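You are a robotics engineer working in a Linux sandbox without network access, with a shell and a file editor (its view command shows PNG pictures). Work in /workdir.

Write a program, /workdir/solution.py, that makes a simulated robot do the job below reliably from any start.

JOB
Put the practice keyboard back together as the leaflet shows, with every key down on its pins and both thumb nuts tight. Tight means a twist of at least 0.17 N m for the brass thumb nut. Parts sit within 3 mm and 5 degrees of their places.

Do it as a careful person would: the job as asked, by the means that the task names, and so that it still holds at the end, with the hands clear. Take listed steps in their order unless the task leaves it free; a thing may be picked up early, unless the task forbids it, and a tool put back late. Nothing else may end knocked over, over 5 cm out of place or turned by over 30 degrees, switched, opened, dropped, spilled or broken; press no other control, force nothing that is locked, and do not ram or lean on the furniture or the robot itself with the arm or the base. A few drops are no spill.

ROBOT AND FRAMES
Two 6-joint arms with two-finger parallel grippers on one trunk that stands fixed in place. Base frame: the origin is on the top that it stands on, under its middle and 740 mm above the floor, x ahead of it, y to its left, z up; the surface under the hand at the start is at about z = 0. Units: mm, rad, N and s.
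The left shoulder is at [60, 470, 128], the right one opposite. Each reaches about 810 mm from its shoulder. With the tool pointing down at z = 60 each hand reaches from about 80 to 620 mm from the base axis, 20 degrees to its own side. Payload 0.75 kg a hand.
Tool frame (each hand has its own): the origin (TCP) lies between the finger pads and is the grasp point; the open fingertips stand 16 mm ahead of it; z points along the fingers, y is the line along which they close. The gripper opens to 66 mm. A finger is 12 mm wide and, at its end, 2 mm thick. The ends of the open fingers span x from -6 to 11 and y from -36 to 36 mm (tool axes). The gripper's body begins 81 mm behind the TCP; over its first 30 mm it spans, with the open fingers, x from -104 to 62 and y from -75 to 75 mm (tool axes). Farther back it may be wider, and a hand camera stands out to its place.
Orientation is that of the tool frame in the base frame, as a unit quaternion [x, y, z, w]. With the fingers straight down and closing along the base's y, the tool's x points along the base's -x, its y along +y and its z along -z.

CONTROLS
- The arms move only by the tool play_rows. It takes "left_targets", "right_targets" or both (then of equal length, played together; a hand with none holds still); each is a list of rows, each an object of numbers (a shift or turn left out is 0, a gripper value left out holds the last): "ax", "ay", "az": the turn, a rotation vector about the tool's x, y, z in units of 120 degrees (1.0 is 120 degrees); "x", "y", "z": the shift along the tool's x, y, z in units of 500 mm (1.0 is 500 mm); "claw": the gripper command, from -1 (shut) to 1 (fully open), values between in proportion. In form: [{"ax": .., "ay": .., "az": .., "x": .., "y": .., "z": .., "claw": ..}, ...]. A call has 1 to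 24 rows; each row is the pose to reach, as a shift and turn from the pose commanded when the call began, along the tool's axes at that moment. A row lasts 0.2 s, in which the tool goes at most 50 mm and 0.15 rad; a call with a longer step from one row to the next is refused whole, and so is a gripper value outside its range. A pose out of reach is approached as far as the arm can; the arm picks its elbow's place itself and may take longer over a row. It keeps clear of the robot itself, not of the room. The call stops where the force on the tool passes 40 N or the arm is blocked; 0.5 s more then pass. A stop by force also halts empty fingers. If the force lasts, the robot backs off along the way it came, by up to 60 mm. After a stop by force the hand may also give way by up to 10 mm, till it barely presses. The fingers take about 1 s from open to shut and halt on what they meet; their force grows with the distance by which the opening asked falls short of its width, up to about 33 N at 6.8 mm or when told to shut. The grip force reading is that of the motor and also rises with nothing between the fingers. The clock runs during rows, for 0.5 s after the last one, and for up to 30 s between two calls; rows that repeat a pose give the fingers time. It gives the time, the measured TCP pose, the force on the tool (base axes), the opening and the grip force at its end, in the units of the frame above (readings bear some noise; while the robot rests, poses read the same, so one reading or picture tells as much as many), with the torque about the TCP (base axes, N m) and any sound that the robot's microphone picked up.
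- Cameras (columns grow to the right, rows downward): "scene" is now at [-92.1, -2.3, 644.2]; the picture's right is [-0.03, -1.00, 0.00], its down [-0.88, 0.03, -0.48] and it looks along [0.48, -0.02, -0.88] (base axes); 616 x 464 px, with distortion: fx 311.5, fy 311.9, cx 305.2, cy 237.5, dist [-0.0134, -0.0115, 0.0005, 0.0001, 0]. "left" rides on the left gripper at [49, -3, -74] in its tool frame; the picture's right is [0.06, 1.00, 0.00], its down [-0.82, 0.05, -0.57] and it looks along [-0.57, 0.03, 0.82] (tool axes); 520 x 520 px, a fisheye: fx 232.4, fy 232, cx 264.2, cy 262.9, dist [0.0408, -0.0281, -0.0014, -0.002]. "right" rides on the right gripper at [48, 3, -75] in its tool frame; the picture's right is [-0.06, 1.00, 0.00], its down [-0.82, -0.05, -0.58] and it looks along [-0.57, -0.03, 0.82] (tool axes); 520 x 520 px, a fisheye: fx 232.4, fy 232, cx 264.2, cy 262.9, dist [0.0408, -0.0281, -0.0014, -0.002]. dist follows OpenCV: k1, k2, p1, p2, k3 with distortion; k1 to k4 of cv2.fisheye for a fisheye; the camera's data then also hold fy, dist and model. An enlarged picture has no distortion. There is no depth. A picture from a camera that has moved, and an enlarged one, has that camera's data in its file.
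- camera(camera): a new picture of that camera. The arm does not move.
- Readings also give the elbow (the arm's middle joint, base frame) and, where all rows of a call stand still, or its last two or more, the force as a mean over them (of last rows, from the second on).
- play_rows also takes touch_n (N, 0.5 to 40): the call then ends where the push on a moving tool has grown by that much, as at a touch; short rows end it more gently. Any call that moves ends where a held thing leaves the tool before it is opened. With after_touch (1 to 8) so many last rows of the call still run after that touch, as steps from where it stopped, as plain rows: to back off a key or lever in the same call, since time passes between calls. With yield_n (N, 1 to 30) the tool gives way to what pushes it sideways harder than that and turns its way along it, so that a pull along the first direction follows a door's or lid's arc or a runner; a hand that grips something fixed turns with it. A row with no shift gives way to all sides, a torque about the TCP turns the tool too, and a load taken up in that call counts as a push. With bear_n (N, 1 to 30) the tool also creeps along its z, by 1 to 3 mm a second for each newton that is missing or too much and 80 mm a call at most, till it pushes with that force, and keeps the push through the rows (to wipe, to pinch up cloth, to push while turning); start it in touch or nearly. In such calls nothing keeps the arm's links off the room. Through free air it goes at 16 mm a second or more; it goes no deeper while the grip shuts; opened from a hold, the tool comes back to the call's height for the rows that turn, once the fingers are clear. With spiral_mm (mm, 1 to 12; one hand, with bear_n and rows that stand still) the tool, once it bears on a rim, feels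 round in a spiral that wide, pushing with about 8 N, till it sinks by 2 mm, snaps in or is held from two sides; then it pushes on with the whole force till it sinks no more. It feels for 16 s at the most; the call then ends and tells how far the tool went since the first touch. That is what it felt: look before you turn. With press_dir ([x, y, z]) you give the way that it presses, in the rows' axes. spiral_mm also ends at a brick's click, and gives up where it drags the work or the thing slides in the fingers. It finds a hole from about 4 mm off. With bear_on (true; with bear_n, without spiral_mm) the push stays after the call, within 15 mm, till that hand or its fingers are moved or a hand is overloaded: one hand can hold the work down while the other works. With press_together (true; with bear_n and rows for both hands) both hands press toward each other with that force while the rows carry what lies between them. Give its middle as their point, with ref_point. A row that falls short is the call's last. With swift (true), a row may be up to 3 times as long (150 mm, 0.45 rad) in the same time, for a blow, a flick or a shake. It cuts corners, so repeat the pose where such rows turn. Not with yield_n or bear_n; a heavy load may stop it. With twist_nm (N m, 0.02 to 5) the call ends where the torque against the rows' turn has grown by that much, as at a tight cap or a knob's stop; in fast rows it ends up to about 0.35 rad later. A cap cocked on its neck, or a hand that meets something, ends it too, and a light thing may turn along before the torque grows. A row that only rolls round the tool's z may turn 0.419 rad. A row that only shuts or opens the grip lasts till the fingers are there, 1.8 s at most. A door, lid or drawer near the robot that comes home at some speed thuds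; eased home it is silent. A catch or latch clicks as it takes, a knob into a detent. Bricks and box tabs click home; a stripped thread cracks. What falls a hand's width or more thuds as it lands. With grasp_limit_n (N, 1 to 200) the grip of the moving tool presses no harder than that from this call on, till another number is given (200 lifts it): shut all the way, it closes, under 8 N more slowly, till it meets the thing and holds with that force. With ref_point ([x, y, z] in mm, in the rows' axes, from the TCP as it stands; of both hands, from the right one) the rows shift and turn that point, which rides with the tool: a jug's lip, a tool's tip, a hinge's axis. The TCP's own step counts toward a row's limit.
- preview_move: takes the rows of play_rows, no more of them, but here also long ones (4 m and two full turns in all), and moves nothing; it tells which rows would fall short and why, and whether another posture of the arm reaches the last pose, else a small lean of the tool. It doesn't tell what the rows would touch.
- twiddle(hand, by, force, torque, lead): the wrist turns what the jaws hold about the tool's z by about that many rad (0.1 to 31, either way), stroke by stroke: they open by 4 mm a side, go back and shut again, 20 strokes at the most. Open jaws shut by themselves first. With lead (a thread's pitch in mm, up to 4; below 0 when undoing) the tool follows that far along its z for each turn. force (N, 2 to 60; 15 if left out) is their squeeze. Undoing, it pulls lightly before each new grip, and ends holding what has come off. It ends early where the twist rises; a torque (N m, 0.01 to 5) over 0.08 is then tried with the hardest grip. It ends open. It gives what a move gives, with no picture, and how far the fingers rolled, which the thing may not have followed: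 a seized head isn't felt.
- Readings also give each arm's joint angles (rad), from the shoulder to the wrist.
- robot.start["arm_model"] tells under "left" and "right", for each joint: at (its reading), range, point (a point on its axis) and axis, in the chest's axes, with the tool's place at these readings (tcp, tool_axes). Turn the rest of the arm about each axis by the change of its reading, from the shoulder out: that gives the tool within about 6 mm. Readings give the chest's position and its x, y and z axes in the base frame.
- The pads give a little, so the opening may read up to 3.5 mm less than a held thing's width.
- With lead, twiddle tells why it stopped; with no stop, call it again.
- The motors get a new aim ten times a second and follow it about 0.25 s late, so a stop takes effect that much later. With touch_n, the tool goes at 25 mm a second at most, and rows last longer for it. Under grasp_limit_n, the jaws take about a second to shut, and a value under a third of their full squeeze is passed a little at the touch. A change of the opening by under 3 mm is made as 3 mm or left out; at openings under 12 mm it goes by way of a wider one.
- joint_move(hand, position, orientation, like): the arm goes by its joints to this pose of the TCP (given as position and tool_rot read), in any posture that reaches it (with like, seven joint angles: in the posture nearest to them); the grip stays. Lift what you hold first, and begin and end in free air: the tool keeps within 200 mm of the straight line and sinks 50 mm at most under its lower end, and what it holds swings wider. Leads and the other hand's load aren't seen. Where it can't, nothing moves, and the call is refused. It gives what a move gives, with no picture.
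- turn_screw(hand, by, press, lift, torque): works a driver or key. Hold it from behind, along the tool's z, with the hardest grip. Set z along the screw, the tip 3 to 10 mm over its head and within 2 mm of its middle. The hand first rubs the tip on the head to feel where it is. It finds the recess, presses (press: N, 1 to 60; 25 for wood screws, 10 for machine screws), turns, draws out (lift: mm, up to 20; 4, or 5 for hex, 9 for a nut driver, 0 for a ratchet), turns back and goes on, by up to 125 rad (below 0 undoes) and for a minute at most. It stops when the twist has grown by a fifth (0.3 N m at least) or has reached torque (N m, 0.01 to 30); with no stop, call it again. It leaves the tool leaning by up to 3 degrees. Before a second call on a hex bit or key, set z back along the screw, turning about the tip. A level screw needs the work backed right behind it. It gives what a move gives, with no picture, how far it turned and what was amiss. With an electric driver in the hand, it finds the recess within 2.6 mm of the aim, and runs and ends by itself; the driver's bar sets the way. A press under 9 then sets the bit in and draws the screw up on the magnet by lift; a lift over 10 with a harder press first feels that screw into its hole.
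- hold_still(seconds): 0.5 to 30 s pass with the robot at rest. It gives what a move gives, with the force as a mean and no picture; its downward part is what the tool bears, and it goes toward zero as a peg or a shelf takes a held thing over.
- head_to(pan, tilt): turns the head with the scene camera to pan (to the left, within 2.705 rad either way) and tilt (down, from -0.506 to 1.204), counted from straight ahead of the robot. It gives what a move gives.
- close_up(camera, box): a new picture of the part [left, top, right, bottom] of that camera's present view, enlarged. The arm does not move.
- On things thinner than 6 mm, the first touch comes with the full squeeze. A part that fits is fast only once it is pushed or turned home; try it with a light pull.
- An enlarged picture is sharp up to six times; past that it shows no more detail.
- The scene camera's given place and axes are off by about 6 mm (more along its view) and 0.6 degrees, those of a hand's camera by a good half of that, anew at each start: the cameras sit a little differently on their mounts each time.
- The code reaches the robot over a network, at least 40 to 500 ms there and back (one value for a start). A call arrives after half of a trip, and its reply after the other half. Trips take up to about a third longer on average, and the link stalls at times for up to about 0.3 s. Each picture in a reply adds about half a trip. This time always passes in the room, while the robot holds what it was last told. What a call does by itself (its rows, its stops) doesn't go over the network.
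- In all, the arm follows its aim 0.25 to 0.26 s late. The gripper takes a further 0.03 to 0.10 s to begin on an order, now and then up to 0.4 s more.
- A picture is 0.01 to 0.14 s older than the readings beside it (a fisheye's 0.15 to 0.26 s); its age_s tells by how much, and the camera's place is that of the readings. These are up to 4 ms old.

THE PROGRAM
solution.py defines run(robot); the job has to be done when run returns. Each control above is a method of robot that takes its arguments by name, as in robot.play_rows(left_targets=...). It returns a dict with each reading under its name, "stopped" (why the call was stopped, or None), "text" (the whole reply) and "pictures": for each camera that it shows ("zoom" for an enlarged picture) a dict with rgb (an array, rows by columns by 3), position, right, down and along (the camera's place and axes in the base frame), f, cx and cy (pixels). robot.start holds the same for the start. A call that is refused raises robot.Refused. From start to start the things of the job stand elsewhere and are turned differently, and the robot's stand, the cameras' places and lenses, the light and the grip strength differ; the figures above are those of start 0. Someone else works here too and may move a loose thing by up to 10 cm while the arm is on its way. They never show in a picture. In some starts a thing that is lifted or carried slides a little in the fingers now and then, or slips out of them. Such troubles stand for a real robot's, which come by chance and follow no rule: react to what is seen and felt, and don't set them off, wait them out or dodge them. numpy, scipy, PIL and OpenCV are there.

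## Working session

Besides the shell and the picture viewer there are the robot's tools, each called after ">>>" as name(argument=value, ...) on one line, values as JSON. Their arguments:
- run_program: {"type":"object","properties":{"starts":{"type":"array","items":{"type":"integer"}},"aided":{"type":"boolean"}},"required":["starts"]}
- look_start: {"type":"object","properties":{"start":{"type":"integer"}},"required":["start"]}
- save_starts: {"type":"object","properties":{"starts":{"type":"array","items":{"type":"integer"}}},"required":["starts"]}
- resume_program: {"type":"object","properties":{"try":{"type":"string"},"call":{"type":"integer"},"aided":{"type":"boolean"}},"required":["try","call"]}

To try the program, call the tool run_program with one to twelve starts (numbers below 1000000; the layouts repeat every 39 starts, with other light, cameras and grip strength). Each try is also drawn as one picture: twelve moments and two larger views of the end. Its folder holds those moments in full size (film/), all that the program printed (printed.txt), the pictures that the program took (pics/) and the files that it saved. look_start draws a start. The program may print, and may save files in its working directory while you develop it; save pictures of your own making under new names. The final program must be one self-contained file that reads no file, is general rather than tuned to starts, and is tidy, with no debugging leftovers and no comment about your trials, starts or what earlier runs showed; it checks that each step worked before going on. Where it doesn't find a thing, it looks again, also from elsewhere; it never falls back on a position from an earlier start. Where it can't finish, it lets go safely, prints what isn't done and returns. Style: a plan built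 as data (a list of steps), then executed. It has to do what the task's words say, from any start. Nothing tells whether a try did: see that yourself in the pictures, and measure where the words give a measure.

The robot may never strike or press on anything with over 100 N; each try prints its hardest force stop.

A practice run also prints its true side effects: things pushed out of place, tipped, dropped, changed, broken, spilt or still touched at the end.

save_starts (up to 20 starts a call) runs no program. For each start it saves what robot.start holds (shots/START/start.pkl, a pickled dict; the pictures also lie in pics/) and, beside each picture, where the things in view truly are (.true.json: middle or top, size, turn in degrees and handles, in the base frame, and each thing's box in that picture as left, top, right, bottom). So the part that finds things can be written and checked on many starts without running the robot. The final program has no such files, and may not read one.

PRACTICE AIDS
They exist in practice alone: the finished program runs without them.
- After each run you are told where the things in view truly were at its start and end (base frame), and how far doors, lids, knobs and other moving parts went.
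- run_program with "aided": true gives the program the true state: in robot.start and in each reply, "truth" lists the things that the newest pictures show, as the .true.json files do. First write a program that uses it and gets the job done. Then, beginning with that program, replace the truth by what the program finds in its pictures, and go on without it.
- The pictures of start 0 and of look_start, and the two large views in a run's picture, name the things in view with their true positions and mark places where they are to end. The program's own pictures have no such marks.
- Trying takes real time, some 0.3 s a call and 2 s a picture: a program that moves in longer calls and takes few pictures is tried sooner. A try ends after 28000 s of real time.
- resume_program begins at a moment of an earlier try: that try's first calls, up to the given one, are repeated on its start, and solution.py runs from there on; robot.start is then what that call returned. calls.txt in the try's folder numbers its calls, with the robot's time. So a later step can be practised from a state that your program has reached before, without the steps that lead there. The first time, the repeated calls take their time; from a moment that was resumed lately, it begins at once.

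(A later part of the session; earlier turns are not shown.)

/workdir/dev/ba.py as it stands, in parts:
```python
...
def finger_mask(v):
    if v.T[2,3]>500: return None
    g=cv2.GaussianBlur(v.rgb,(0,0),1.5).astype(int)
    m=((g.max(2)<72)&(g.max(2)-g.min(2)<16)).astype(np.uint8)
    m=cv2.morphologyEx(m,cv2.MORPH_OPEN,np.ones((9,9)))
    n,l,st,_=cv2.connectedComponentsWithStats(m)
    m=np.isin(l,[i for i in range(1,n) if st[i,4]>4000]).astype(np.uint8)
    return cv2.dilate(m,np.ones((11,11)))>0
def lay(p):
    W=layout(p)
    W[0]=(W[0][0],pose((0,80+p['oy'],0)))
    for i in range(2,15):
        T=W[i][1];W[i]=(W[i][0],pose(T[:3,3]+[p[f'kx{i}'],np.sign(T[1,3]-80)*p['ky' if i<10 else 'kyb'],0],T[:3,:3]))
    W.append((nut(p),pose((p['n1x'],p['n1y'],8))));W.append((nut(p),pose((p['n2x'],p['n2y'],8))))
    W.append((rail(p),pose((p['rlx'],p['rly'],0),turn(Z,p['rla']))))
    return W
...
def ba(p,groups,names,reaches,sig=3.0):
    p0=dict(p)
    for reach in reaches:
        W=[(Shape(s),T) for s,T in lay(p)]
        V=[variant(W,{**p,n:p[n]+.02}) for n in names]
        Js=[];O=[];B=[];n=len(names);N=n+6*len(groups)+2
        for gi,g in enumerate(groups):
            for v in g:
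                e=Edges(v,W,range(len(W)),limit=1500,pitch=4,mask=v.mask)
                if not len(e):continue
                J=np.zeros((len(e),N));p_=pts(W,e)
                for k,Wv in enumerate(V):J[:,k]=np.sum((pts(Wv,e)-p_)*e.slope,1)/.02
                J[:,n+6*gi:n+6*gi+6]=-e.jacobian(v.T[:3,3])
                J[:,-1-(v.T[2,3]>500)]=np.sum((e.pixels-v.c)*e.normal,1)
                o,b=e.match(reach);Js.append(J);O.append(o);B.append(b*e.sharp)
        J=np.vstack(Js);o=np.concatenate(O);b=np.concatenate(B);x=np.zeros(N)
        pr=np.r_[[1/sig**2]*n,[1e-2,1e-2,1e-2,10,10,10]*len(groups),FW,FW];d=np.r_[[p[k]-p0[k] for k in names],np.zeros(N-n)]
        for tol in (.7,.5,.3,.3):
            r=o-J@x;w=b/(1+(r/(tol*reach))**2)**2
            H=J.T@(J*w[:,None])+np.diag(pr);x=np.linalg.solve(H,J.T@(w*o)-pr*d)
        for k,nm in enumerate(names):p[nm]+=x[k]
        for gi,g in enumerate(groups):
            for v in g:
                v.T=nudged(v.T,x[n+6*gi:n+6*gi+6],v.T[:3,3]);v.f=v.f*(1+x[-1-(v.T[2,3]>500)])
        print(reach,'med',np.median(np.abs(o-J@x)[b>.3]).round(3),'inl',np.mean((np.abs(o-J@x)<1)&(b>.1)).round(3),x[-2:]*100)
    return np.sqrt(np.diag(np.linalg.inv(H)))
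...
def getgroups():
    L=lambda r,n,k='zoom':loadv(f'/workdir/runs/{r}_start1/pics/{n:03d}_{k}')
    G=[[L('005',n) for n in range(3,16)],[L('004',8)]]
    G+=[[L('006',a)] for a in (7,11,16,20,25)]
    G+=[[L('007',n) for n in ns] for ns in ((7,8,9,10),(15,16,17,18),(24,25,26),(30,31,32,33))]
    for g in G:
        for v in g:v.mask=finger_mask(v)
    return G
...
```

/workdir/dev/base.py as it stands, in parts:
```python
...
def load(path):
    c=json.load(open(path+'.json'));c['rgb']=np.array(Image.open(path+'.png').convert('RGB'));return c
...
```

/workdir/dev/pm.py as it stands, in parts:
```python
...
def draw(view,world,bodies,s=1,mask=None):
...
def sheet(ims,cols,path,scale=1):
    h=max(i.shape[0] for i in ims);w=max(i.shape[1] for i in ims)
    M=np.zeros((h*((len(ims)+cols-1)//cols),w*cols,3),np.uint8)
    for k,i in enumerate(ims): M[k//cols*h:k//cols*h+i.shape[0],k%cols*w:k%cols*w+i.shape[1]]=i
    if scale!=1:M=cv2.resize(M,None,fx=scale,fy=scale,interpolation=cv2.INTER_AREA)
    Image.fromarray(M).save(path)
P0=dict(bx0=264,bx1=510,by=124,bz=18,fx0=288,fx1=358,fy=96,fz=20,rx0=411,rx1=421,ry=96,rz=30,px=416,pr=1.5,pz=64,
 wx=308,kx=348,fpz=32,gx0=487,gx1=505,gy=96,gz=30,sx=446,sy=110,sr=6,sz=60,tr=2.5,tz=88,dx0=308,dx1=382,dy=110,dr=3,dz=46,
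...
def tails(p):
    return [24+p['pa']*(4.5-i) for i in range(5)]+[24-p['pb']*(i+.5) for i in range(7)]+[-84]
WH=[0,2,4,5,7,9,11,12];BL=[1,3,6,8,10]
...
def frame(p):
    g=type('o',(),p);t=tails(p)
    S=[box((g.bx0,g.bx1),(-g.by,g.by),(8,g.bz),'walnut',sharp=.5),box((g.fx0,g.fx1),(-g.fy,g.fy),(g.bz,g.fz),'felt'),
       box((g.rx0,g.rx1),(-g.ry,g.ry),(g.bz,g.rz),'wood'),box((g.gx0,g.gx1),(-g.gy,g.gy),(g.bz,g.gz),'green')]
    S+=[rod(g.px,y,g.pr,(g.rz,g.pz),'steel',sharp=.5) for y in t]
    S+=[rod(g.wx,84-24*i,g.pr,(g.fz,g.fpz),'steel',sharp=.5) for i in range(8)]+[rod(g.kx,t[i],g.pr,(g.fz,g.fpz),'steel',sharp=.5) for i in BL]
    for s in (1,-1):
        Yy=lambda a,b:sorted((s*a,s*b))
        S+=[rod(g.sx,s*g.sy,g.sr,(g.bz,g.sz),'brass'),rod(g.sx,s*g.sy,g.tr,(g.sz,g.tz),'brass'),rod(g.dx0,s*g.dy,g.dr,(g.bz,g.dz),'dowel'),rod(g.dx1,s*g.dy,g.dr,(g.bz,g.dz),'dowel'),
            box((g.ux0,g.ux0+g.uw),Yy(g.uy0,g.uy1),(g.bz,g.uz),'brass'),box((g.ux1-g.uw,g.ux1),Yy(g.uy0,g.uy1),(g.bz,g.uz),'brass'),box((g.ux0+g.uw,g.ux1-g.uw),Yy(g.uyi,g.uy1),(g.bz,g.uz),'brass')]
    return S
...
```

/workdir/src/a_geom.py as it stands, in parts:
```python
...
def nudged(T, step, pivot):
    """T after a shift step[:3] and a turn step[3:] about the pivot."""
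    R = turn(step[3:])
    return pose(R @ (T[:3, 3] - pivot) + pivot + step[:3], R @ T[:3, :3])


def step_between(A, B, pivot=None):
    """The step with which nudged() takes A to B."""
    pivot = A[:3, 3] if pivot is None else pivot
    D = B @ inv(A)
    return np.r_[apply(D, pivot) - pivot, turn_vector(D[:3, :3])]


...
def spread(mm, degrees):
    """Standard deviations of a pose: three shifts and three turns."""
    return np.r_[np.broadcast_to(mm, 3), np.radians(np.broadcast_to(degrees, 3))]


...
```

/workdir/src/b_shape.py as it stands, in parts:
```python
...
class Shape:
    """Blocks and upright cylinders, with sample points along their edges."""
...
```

View /tmp/m.png

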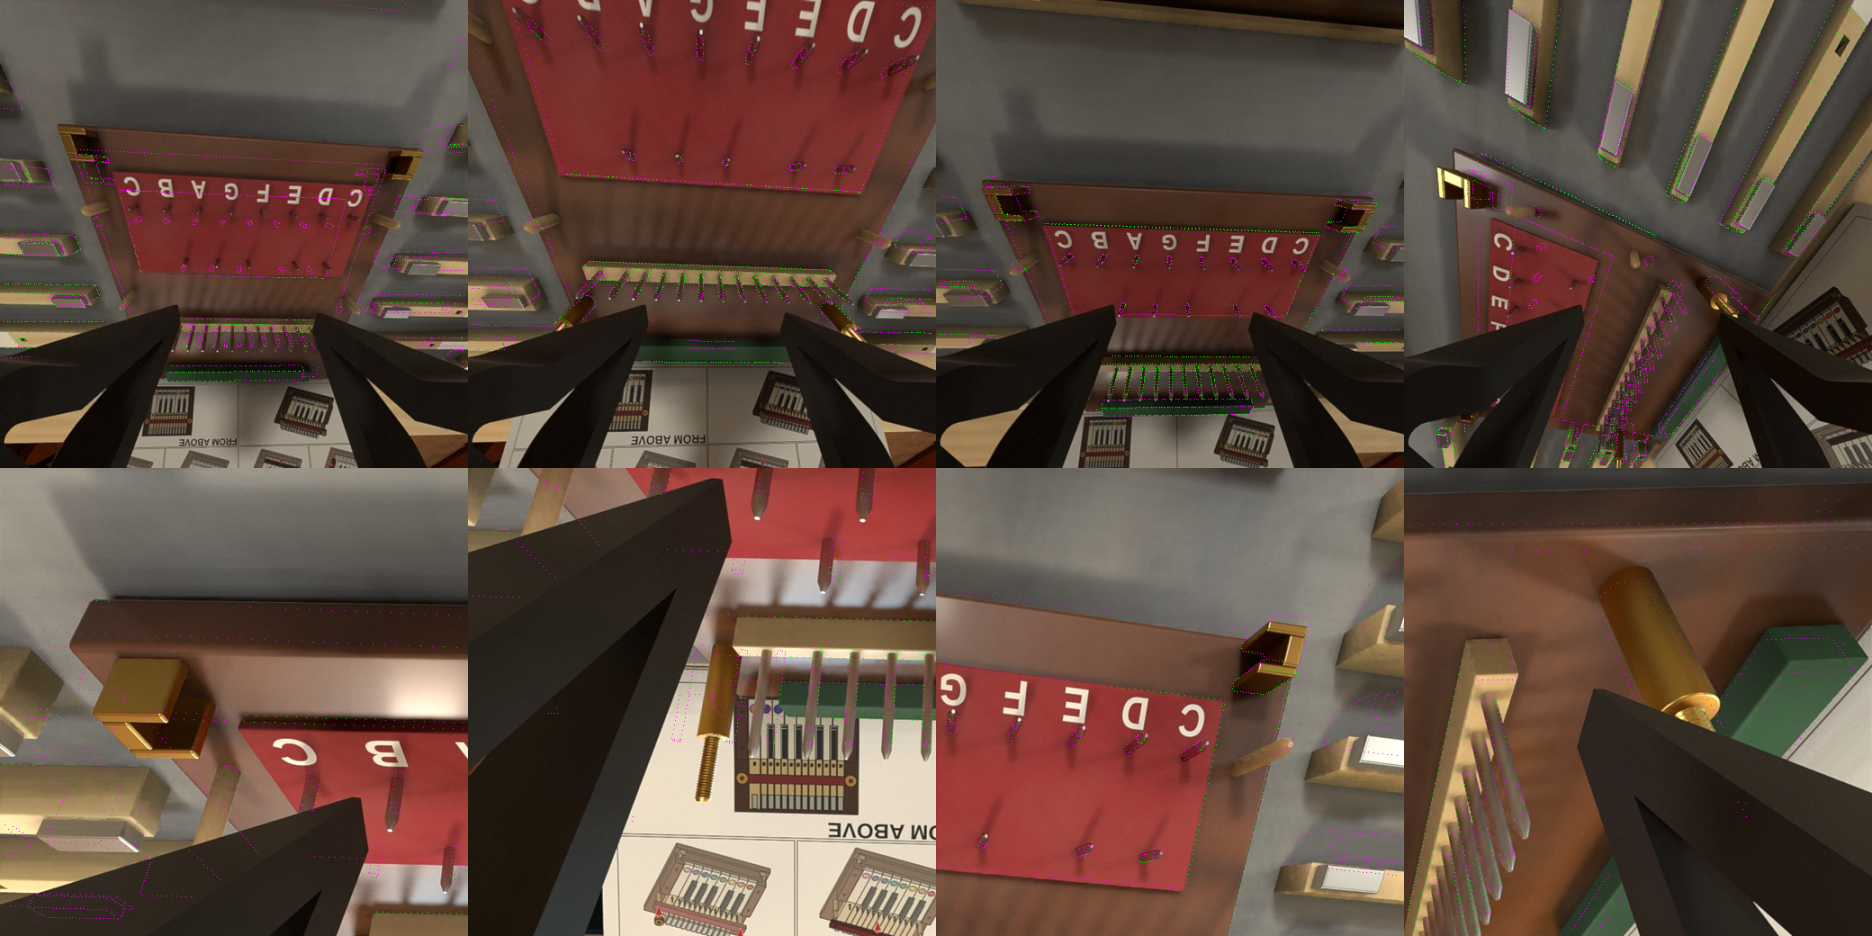

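```bash
cd /workdir; cat > dev/ba2.py <<'E'
__name__='x'
exec(open('/workdir/dev/ba.py').read())
G=getgroups();p,Ts=pickle.load(open('/tmp/ba.pkl','rb'))
for g,ts in zip(G,Ts):
    for v,T in zip(g,ts):v.T=T
p.update(n1x=311,n1y=-329,n2x=342.5,n2y=488)
fr='bx0 bx1 by bz fx0 fx1 fy fz rx0 rx1 ry rz px pr pz wx kx fpz gx0 gx1 gy gz sx sy sr sz tr tz dx0 dx1 dy dr dz ux0 ux1 uy0 uy1 uz uw uyi oy'.split()
ky='kw gap head ivory hole hl hw dot dotr l0 l1 lw lz bw bl bz0 bz1 bt0 bt1 btw ky kyb cd0 cd1 cr nr nh nhr n1x n1y n2x n2y'.split()+[f'kx{i}' for i in range(2,15)]
def refit(idx):
    W=[(Shape(s),T) for s,T in lay(p)]
    for i in idx:
        g=G[i];best=None
        for k in range(6):
            for v in g:v.T=nudged(v.given,np.r_[1,-3,-7,np.radians([1.7,-3.3,-1])],v.given[:3,3])
            r=fit(g,W,list(range(17)),spread(4,1.3),g[0].T[:3,3],cameras=True,searches=3,masks=[v.mask for v in g],reaches=(12,8,5,3))
            if best is None or r.score>best[0]:best=(r.score,g[0].T)
        for v in g:v.T=best[1]
        print(i,round(best[0],2),step_between(g[0].given,g[0].T)*[1,1,1,57.3,57.3,57.3])
ba(p,[G[0],G[1],G[3],G[4],G[8],G[10]],fr+ky,[8,8,6,5,4,3])
refit(range(2,11))
ba(p,G,fr+ky,[10,8,8,6,5,4,3])
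refit(range(2,11))
s=ba(p,G,fr+ky,[10,8,8,6,5,4,3,3,2])
print(' '.join(f'{k}={p[k]:.2f}' for k in fr+ky))
W=[(Shape(s),T) for s,T in lay(p)]
pickle.dump((p,[[v.T for v in g] for g in G]),open('/tmp/ba2.pkl','wb'))
sheet([draw(v,W,range(20),mask=v.mask) for v in [G[2][0],G[3][0],G[9][0],G[5][0],G[7][1],G[7][3],G[8][0],G[9][2]]],4,'/tmp/m.png',.9)
E
sed -i 's/(g.max(2)<72)&(g.max(2)-g.min(2)<16)/(g.max(2)<80)\&(g.max(2)-g.min(2)<20)/' dev/ba.py; time python3 dev/ba2.py | grep -v med
```

```text
2 0.46 [ -1.17  -9.6  -14.92   1.82  -4.12  -0.62]
3 0.53 [ -1.99  -8.53 -15.32   1.98  -4.37  -0.71]
4 0.56 [ -2.49  -8.   -15.35   1.2   -4.24  -1.17]
5 0.45 [  2.56   1.02 -10.98   1.87  -4.14  -1.41]
6 0.37 [-13.44 -13.58  -8.81   3.04  -4.47   0.22]
7 0.27 [ -6.31   1.74 -13.85  -0.18  -3.64  -2.63]
8 0.53 [ -4.23 -12.99 -15.69   2.49  -3.99   1.23]
9 0.52 [  3.56   3.31 -11.78   3.09  -3.47  -1.71]
10 0.58 [-3.8  -0.13  2.63  2.8  -3.88 -2.02]
2 0.47 [ -1.65  -9.33 -14.27   1.74  -4.11  -0.7 ]
3 0.51 [ -2.48  -8.33 -14.73   1.88  -4.35  -0.7 ]
4 0.57 [ -3.28  -7.71 -14.76   1.11  -4.29  -1.26]
5 0.46 [  2.48   1.7  -10.61   1.59  -3.98  -1.4 ]
6 0.33 [ -6.82 -10.52  -5.52   2.34  -3.68   0.98]
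7 0.32 [ -7.36   2.46 -12.17  -0.33  -3.48  -2.81]
8 0.51 [ -4.65 -13.11 -15.17   2.49  -3.95   1.22]
9 0.58 [  3.42   3.12 -11.48   3.    -3.3   -1.71]
10 0.58 [-3.86 -0.03  2.59  2.78 -3.88 -2.02]
bx0=260.14 bx1=504.56 by=122.71 bz=22.63 fx0=281.87 fx1=353.21 fy=95.25 fz=25.70 rx0=403.40 rx1=413.55 ry=95.18 rz=34.27 px=407.29 pr=1.37 pz=72.62 wx=302.44 kx=341.19 fpz=40.60 gx0=478.95 gx1=499.08 gy=95.13 gz=33.30 sx=437.90 sy=108.04 sr=5.74 sz=59.12 tr=2.23 tz=97.44 dx0=303.23 dx1=376.04 dy=108.19 dr=3.08 dz=50.10 ux0=262.46 ux1=277.48 uy0=98.39 uy1=112.82 uz=38.92 uw=2.94 uyi=107.26 oy=0.95 kw=22.57 gap=1.35 head=48.76 ivory=118.06 hole=128.22 hl=3.04 hw=2.22 dot=18.38 dotr=8.32 l0=190.46 l1=217.83 lw=4.86 lz=28.55 bw=5.46 bl=66.21 bz0=10.96 bz1=21.74 bt0=5.32 bt1=66.24 btw=4.85 ky=-0.24 kyb=-0.17 cd0=22.93 cd1=23.10 cr=3.46 nr=11.58 nh=16.61 nhr=3.19 n1x=308.89 n1y=-327.30 n2x=339.78 n2y=485.14 kx2=-1.25 kx3=-1.84 kx4=-1.16 kx5=-1.77 kx6=-0.97 kx7=-1.25 kx8=-1.23 kx9=-1.68 kx10=-0.50 kx11=-0.55 kx12=-0.53 kx13=-0.69 kx14=-0.67
real	1m58.055s
user	2m20.005s
sys	0m1.295s
```

View /tmp/m.png

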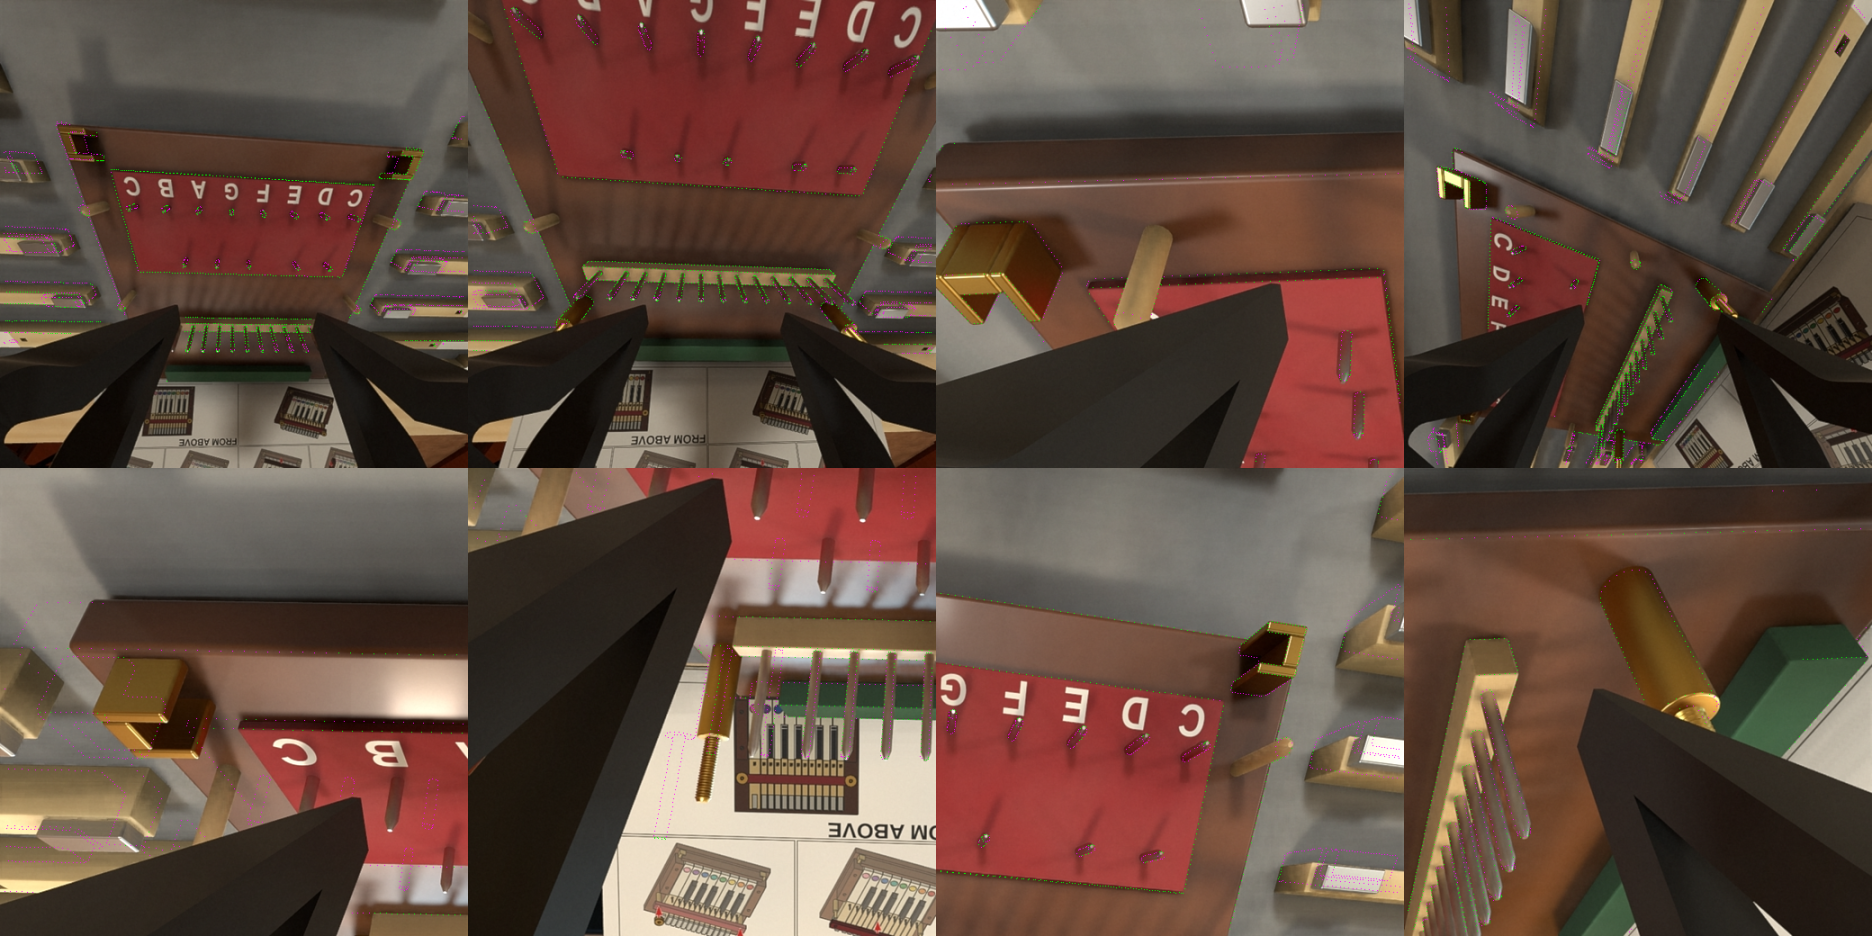

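```bash
cd /workdir; sed -i "s/(-g.by,g.by),(8,g.bz)/(-g.by,g.by),(g.bb,g.bz)/; s/^P0=dict(/P0=dict(bb=8,/" dev/pm.py
sed -i "s/e=Edges(v,W,range(len(W)),limit=1500/e=Edges(v,W,BOD,limit=1500/" dev/ba.py
cat > dev/ba3.py <<'E'
__name__='x'
exec(open('/workdir/dev/ba.py').read())
G=getgroups();p,Ts=pickle.load(open('/tmp/ba2.pkl','rb'));p['bb']=12
for g,ts in zip(G,Ts):
    for v,T in zip(g,ts):v.T=T
G[0]=G[0][:2];G[7]=G[7][:]
BOD=[0]
fr='bb bx0 bx1 by bz fx0 fx1 fy fz rx0 rx1 ry rz px pr pz wx kx fpz gx0 gx1 gy gz sx sy sr sz tr tz dx0 dx1 dy dr dz ux0 ux1 uy0 uy1 uz uw uyi pa pb'.split()
# rescale about the scene camera so that the felt is 192 wide
k=96/p['fy'];c=G[0][0].T[:3,3].copy()
for n in fr:
    if n in('pa','pb'):continue
    if n[1:2]=='x':p[n]=c[0]+(p[n]-c[0])*k
    elif n[-1]=='z' or n=='bb':p[n]=c[2]+(p[n]-c[2])*k
    else:p[n]*=k
for g in G[1:]:
    for v in g:
        T=v.T.copy();T[:3,3]=c+(T[:3,3]-c)*k;v.T=T
p['oy']=c[1]+(80+p['oy']-c[1])*k-80
fr2=[n for n in fr if n not in('fy','bz','px')]
ba(p,G[:7]+G[8:],fr2,[6,5,4,3,3],sig=10)
W=[(Shape(s),T) for s,T in lay(p)]
for i in (6,7):
    g=G[i];best=None
    for k in range(10):
        for v in g:v.T=nudged(v.given,np.r_[0,-5,-14,np.radians([1.7,-4,-1])],v.given[:3,3])
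        r=fit(g,W,[0],spread(5,1.3),g[0].T[:3,3],cameras=True,searches=3,masks=[v.mask for v in g],reaches=(12,8,5,3))
        if best is None or r.score>best[0]:best=(r.score,g[0].T)
    for v in g:v.T=best[1]
    print(i,round(best[0],2),step_between(g[0].given,g[0].T)*[1,1,1,57.3,57.3,57.3])
s=ba(p,G,fr2,[10,8,6,5,4,3,3,2,2],sig=10)
print(' '.join(f'{k}={p[k]:.2f}' for k in fr+['oy']))
W=[(Shape(s),T) for s,T in lay(p)]
pickle.dump((p,[[v.T for v in g] for g in G]),open('/tmp/ba3.pkl','wb'))
sheet([draw(v,W,[0],mask=v.mask) for v in [G[7][0],G[7][1],G[7][3],G[9][1],G[0][0],G[0][1]]],3,'/tmp/m.png',1)
E
time python3 dev/ba3.py
```

```text
6 med 0.389 inl 0.7 [ 0. -0.]
5 med 0.386 inl 0.714 [ 0. -0.]
4 med 0.359 inl 0.714 [ 0. -0.]
3 med 0.322 inl 0.71 [0. 0.]
3 med 0.314 inl 0.711 [0. 0.]
6 0.67 [ -6.39  -8.88 -15.6    2.57  -4.47   0.2 ]
7 0.56 [ -6.31 -11.08 -13.95  -0.37  -3.8   -2.88]
10 med 0.505 inl 0.661 [ 0. -0.]
8 med 0.521 inl 0.667 [ 0. -0.]
6 med 0.487 inl 0.669 [ 0. -0.]
5 med 0.459 inl 0.672 [ 0. -0.]
4 med 0.438 inl 0.675 [ 0. -0.]
3 med 0.386 inl 0.678 [ 0. -0.]
3 med 0.367 inl 0.68 [ 0. -0.]
2 med 0.308 inl 0.683 [ 0. -0.]
2 med 0.299 inl 0.684 [ 0. -0.]
bb=2.78 bx0=262.79 bx1=508.71 by=123.45 bz=17.68 fx0=284.71 fx1=356.61 fy=96.00 fz=20.81 rx0=407.10 rx1=417.32 ry=95.75 rz=29.38 px=411.16 pr=1.66 pz=67.80 wx=305.30 kx=344.03 fpz=36.33 gx0=482.79 gx1=503.07 gy=95.80 gz=28.77 sx=441.55 sy=109.08 sr=5.76 sz=54.65 tr=2.41 tz=92.59 dx0=306.18 dx1=379.60 dy=109.07 dr=3.04 dz=45.35 ux0=265.16 ux1=280.21 uy0=99.44 uy1=113.73 uz=33.90 uw=2.90 uyi=108.13 pa=14.34 pb=13.70 oy=1.56
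real	0m16.399s
user	0m20.781s
sys	0m0.168s
```

View /tmp/m.png

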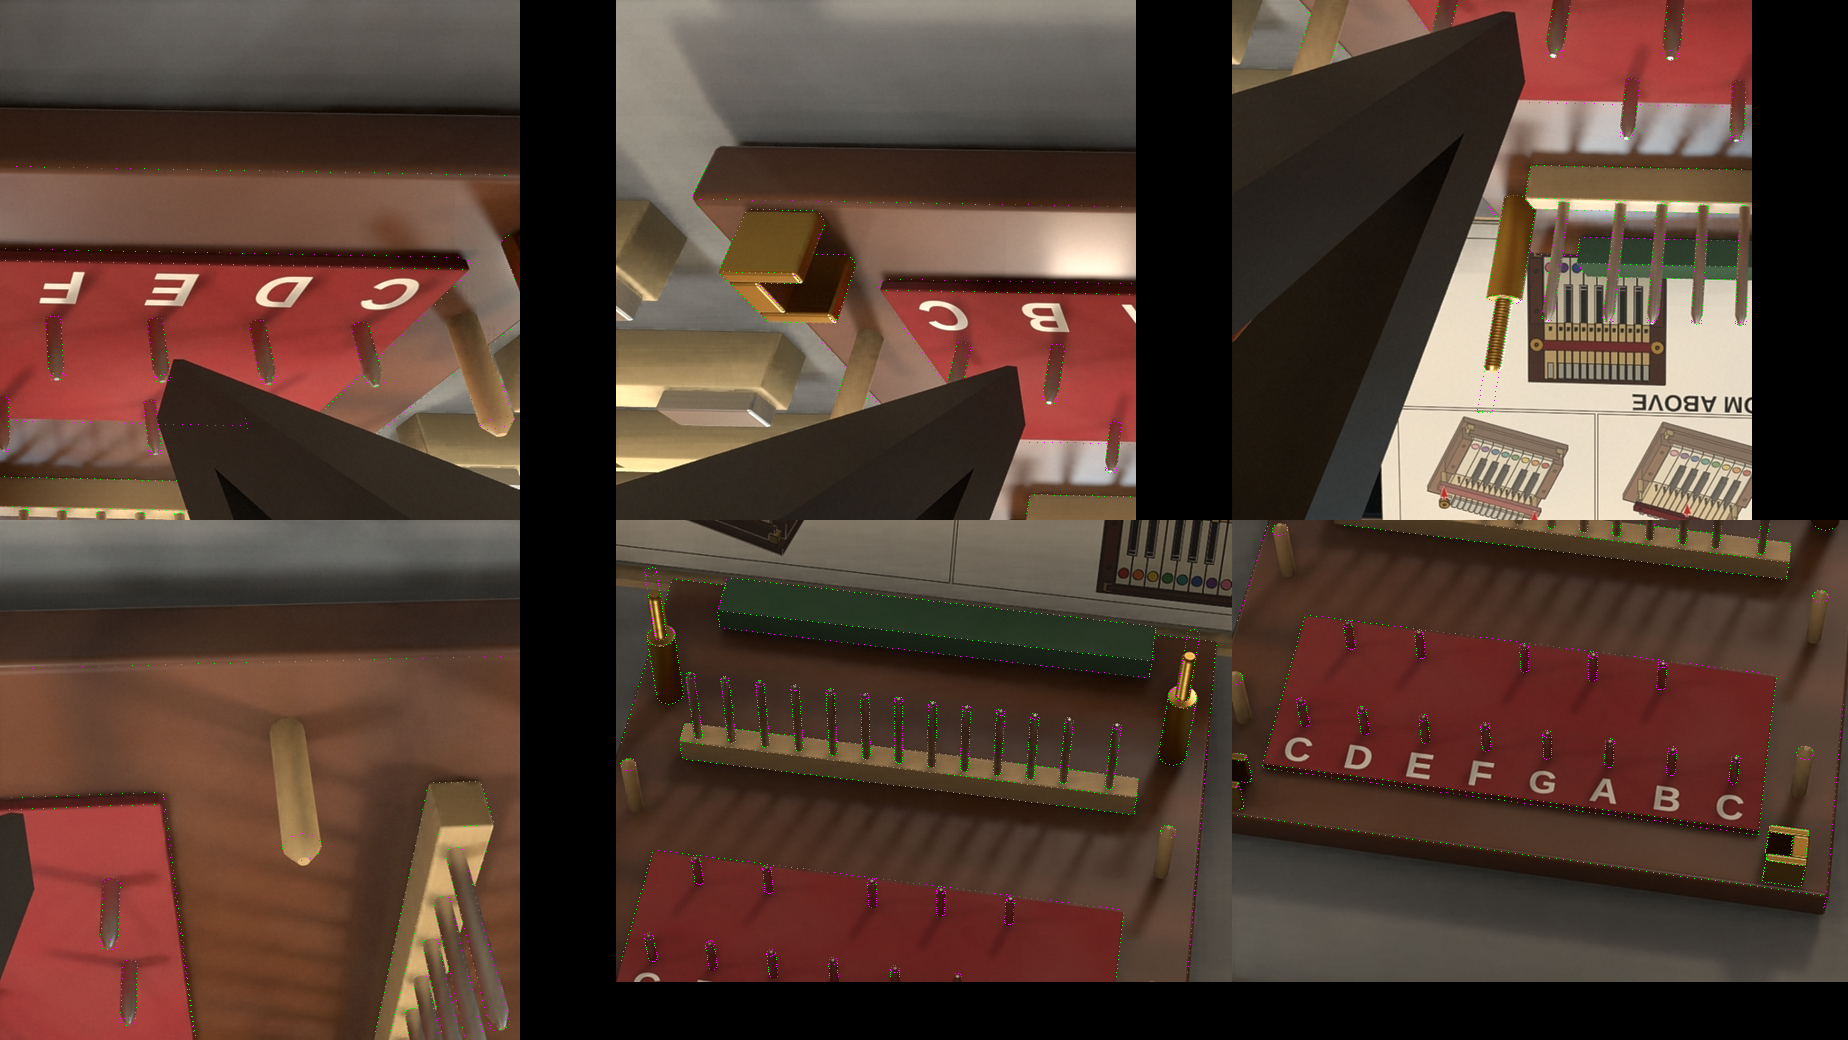

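```bash
cd /workdir; python3 - <<'E'
s=open('dev/pm.py').read()
s=s.replace("P0=dict(bb=8,","P0=dict(pit=24,bb=8,")
s=s.replace("return [24+p['pa']*(4.5-i) for i in range(5)]+[24-p['pb']*(i+.5) for i in range(7)]+[-84]","q=p['pit'];return [q+p['pa']*(4.5-i) for i in range(5)]+[q-p['pb']*(i+.5) for i in range(7)]+[-3.5*q]")
s=s.replace("84-24*i","(3.5-i)*p['pit']")
open('dev/pm.py','w').write(s)
E
cat > dev/ba4.py <<'E'
__name__='x'
exec(open('/workdir/dev/ba.py').read())
G=getgroups();p,Ts=pickle.load(open('/tmp/ba3.pkl','rb'));p['pit']=24;p['tz']=79;p['bb']=5.7
for g,ts in zip(G,Ts):
    for k,v in enumerate(g):v.T=ts[0]@inv(g[0].given)@v.given
for i in range(2,15):p[f'kx{i}']=0
p.update(ky=0,kyb=0,l0=189,l1=217,lz=27,bt0=2,bt1=65,bz0=12)
fr='pit bb bx0 bx1 by bz fx0 fx1 fy fz rx0 rx1 ry rz px pr pz wx kx fpz gx0 gx1 gy gz sx sy sr sz tr tz dx0 dx1 dy dr dz ux0 ux1 uy0 uy1 uz uw uyi pa pb oy'.split()
ky='kh kw gap head ivory hole hl hw dot dotr l0 l1 lw lz bw bl bz0 bz1 bt0 bt1 btw ky kyb cd0 cd1 cr nr nh nhr n1x n1y n2x n2y'.split()
BOD=[0]+list(range(2,19))
ba(p,G,fr+ky,[10,10,8,8,6,6,5,4,3],sig=10)
print(' '.join(f'{k}={p[k]:.2f}' for k in fr+ky))
FW=1e3
s=ba(p,G,fr+ky,[5,4,4,3,3,2,2],sig=10)
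print(' '.join(f'{k}={p[k]:.2f}' for k in fr+ky))
print(G[0][0].f,G[2][0].f)
for g in G: print(step_between(g[0].given,g[0].T)*[1,1,1,57.3,57.3,57.3])
W=[(Shape(s),T) for s,T in lay(p)]
pickle.dump((p,[[v.T for v in g] for g in G]),open('/tmp/ba4.pkl','wb'))
sheet([draw(v,W,BOD,mask=v.mask) for v in [G[5][0],G[10][3],G[10][1],G[0][3],G[0][5],G[0][7]]],3,'/tmp/m.png',1)
E
time python3 dev/ba4.py
```

```text
10 med 0.533 inl 0.623 [-0. -0.]
10 med 0.544 inl 0.629 [-0. -0.]
8 med 0.505 inl 0.64 [-0. -0.]
8 med 0.481 inl 0.662 [-0. -0.]
6 med 0.431 inl 0.698 [-0. -0.]
6 med 0.42 inl 0.709 [-0. -0.]
5 med 0.407 inl 0.712 [-0. -0.]
4 med 0.387 inl 0.714 [-0. -0.]
3 med 0.36 inl 0.714 [-0.  0.]
pit=23.49 bb=12.92 bx0=257.23 bx1=499.15 by=121.37 bz=27.75 fx0=278.71 fx1=349.25 fy=94.12 fz=30.75 rx0=398.90 rx1=408.89 ry=93.90 rz=39.51 px=402.73 pr=1.61 pz=77.15 wx=298.93 kx=337.02 fpz=46.09 gx0=472.83 gx1=492.83 gy=94.04 gz=39.38 sx=432.66 sy=107.00 sr=5.64 sz=64.36 tr=2.32 tz=88.77 dx0=299.86 dx1=371.83 dy=107.01 dr=2.97 dz=55.04 ux0=259.60 ux1=274.26 uy0=97.43 uy1=111.58 uz=43.47 uw=2.83 uyi=106.04 pa=14.13 pb=13.43 oy=0.02 kh=19.65 kw=22.58 gap=1.11 head=48.28 ivory=117.85 hole=127.99 hl=3.06 hw=2.23 dot=17.91 dotr=8.34 l0=190.54 l1=217.70 lw=4.84 lz=26.39 bw=6.18 bl=65.78 bz0=10.74 bz1=21.43 bt0=6.21 bt1=65.72 btw=5.57 ky=0.19 kyb=0.12 cd0=22.65 cd1=23.48 cr=3.45 nr=11.59 nh=12.44 nhr=3.06 n1x=311.25 n1y=-329.39 n2x=342.08 n2y=487.63
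5 med 0.392 inl 0.711 [-0.52 -0.09]
4 med 0.37 inl 0.714 [-0.12  0.02]
4 med 0.364 inl 0.716 [-0.06  0.  ]
3 med 0.339 inl 0.716 [-0.06  0.05]
3 med 0.322 inl 0.717 [0.   0.01]
2 med 0.287 inl 0.713 [-0.07  0.03]
2 med 0.276 inl 0.71 [0.07 0.02]
pit=23.47 bb=13.51 bx0=256.78 bx1=498.93 by=121.00 bz=28.06 fx0=278.64 fx1=349.25 fy=94.17 fz=30.76 rx0=398.74 rx1=408.76 ry=93.90 rz=39.55 px=402.69 pr=1.68 pz=76.75 wx=298.78 kx=336.83 fpz=46.10 gx0=472.91 gx1=492.84 gy=94.02 gz=39.33 sx=432.48 sy=107.02 sr=5.64 sz=64.36 tr=2.36 tz=88.69 dx0=299.77 dx1=371.71 dy=106.97 dr=2.98 dz=54.99 ux0=259.49 ux1=274.25 uy0=97.37 uy1=111.51 uz=43.39 uw=2.91 uyi=106.04 pa=14.12 pb=13.42 oy=0.01 kh=19.56 kw=22.65 gap=1.04 head=47.98 ivory=117.66 hole=127.87 hl=3.06 hw=2.22 dot=17.58 dotr=8.37 l0=190.38 l1=217.66 lw=4.85 lz=26.23 bw=6.33 bl=65.75 bz0=10.78 bz1=21.52 bt0=6.23 bt1=65.96 btw=5.80 ky=0.15 kyb=0.03 cd0=22.51 cd1=23.54 cr=3.45 nr=11.60 nh=12.48 nhr=3.07 n1x=311.13 n1y=-329.33 n2x=341.92 n2y=487.79
[1905.55 1905.55] [231.68 231.68]
[ 4.77 -6.88 -8.76 -0.18  0.16  0.27]
[ 5.12 -6.77 -8.66 -0.26  0.08  0.22]
[-10.03  -9.82  -8.49   1.55  -4.76  -0.74]
[-10.77  -9.96  -7.87   2.01  -4.74  -0.67]
[-9.49 -9.34 -8.47  1.21 -4.65 -1.26]
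[-6.6  -3.76 -2.64  2.09 -4.58 -1.45]
[-12.92 -11.53  -9.58   2.73  -4.36   0.2 ]
[-10.52 -12.02  -6.1   -0.38  -3.91  -2.95]
[-13.15 -14.34  -9.13   2.52  -4.17   1.23]
[-4.59 -1.98 -3.73  2.9  -3.55 -1.75]
[  0.96  27.91 -13.95  -3.93  -5.4   -4.4 ]
real	0m59.729s
user	1m2.506s
sys	0m1.032s
```

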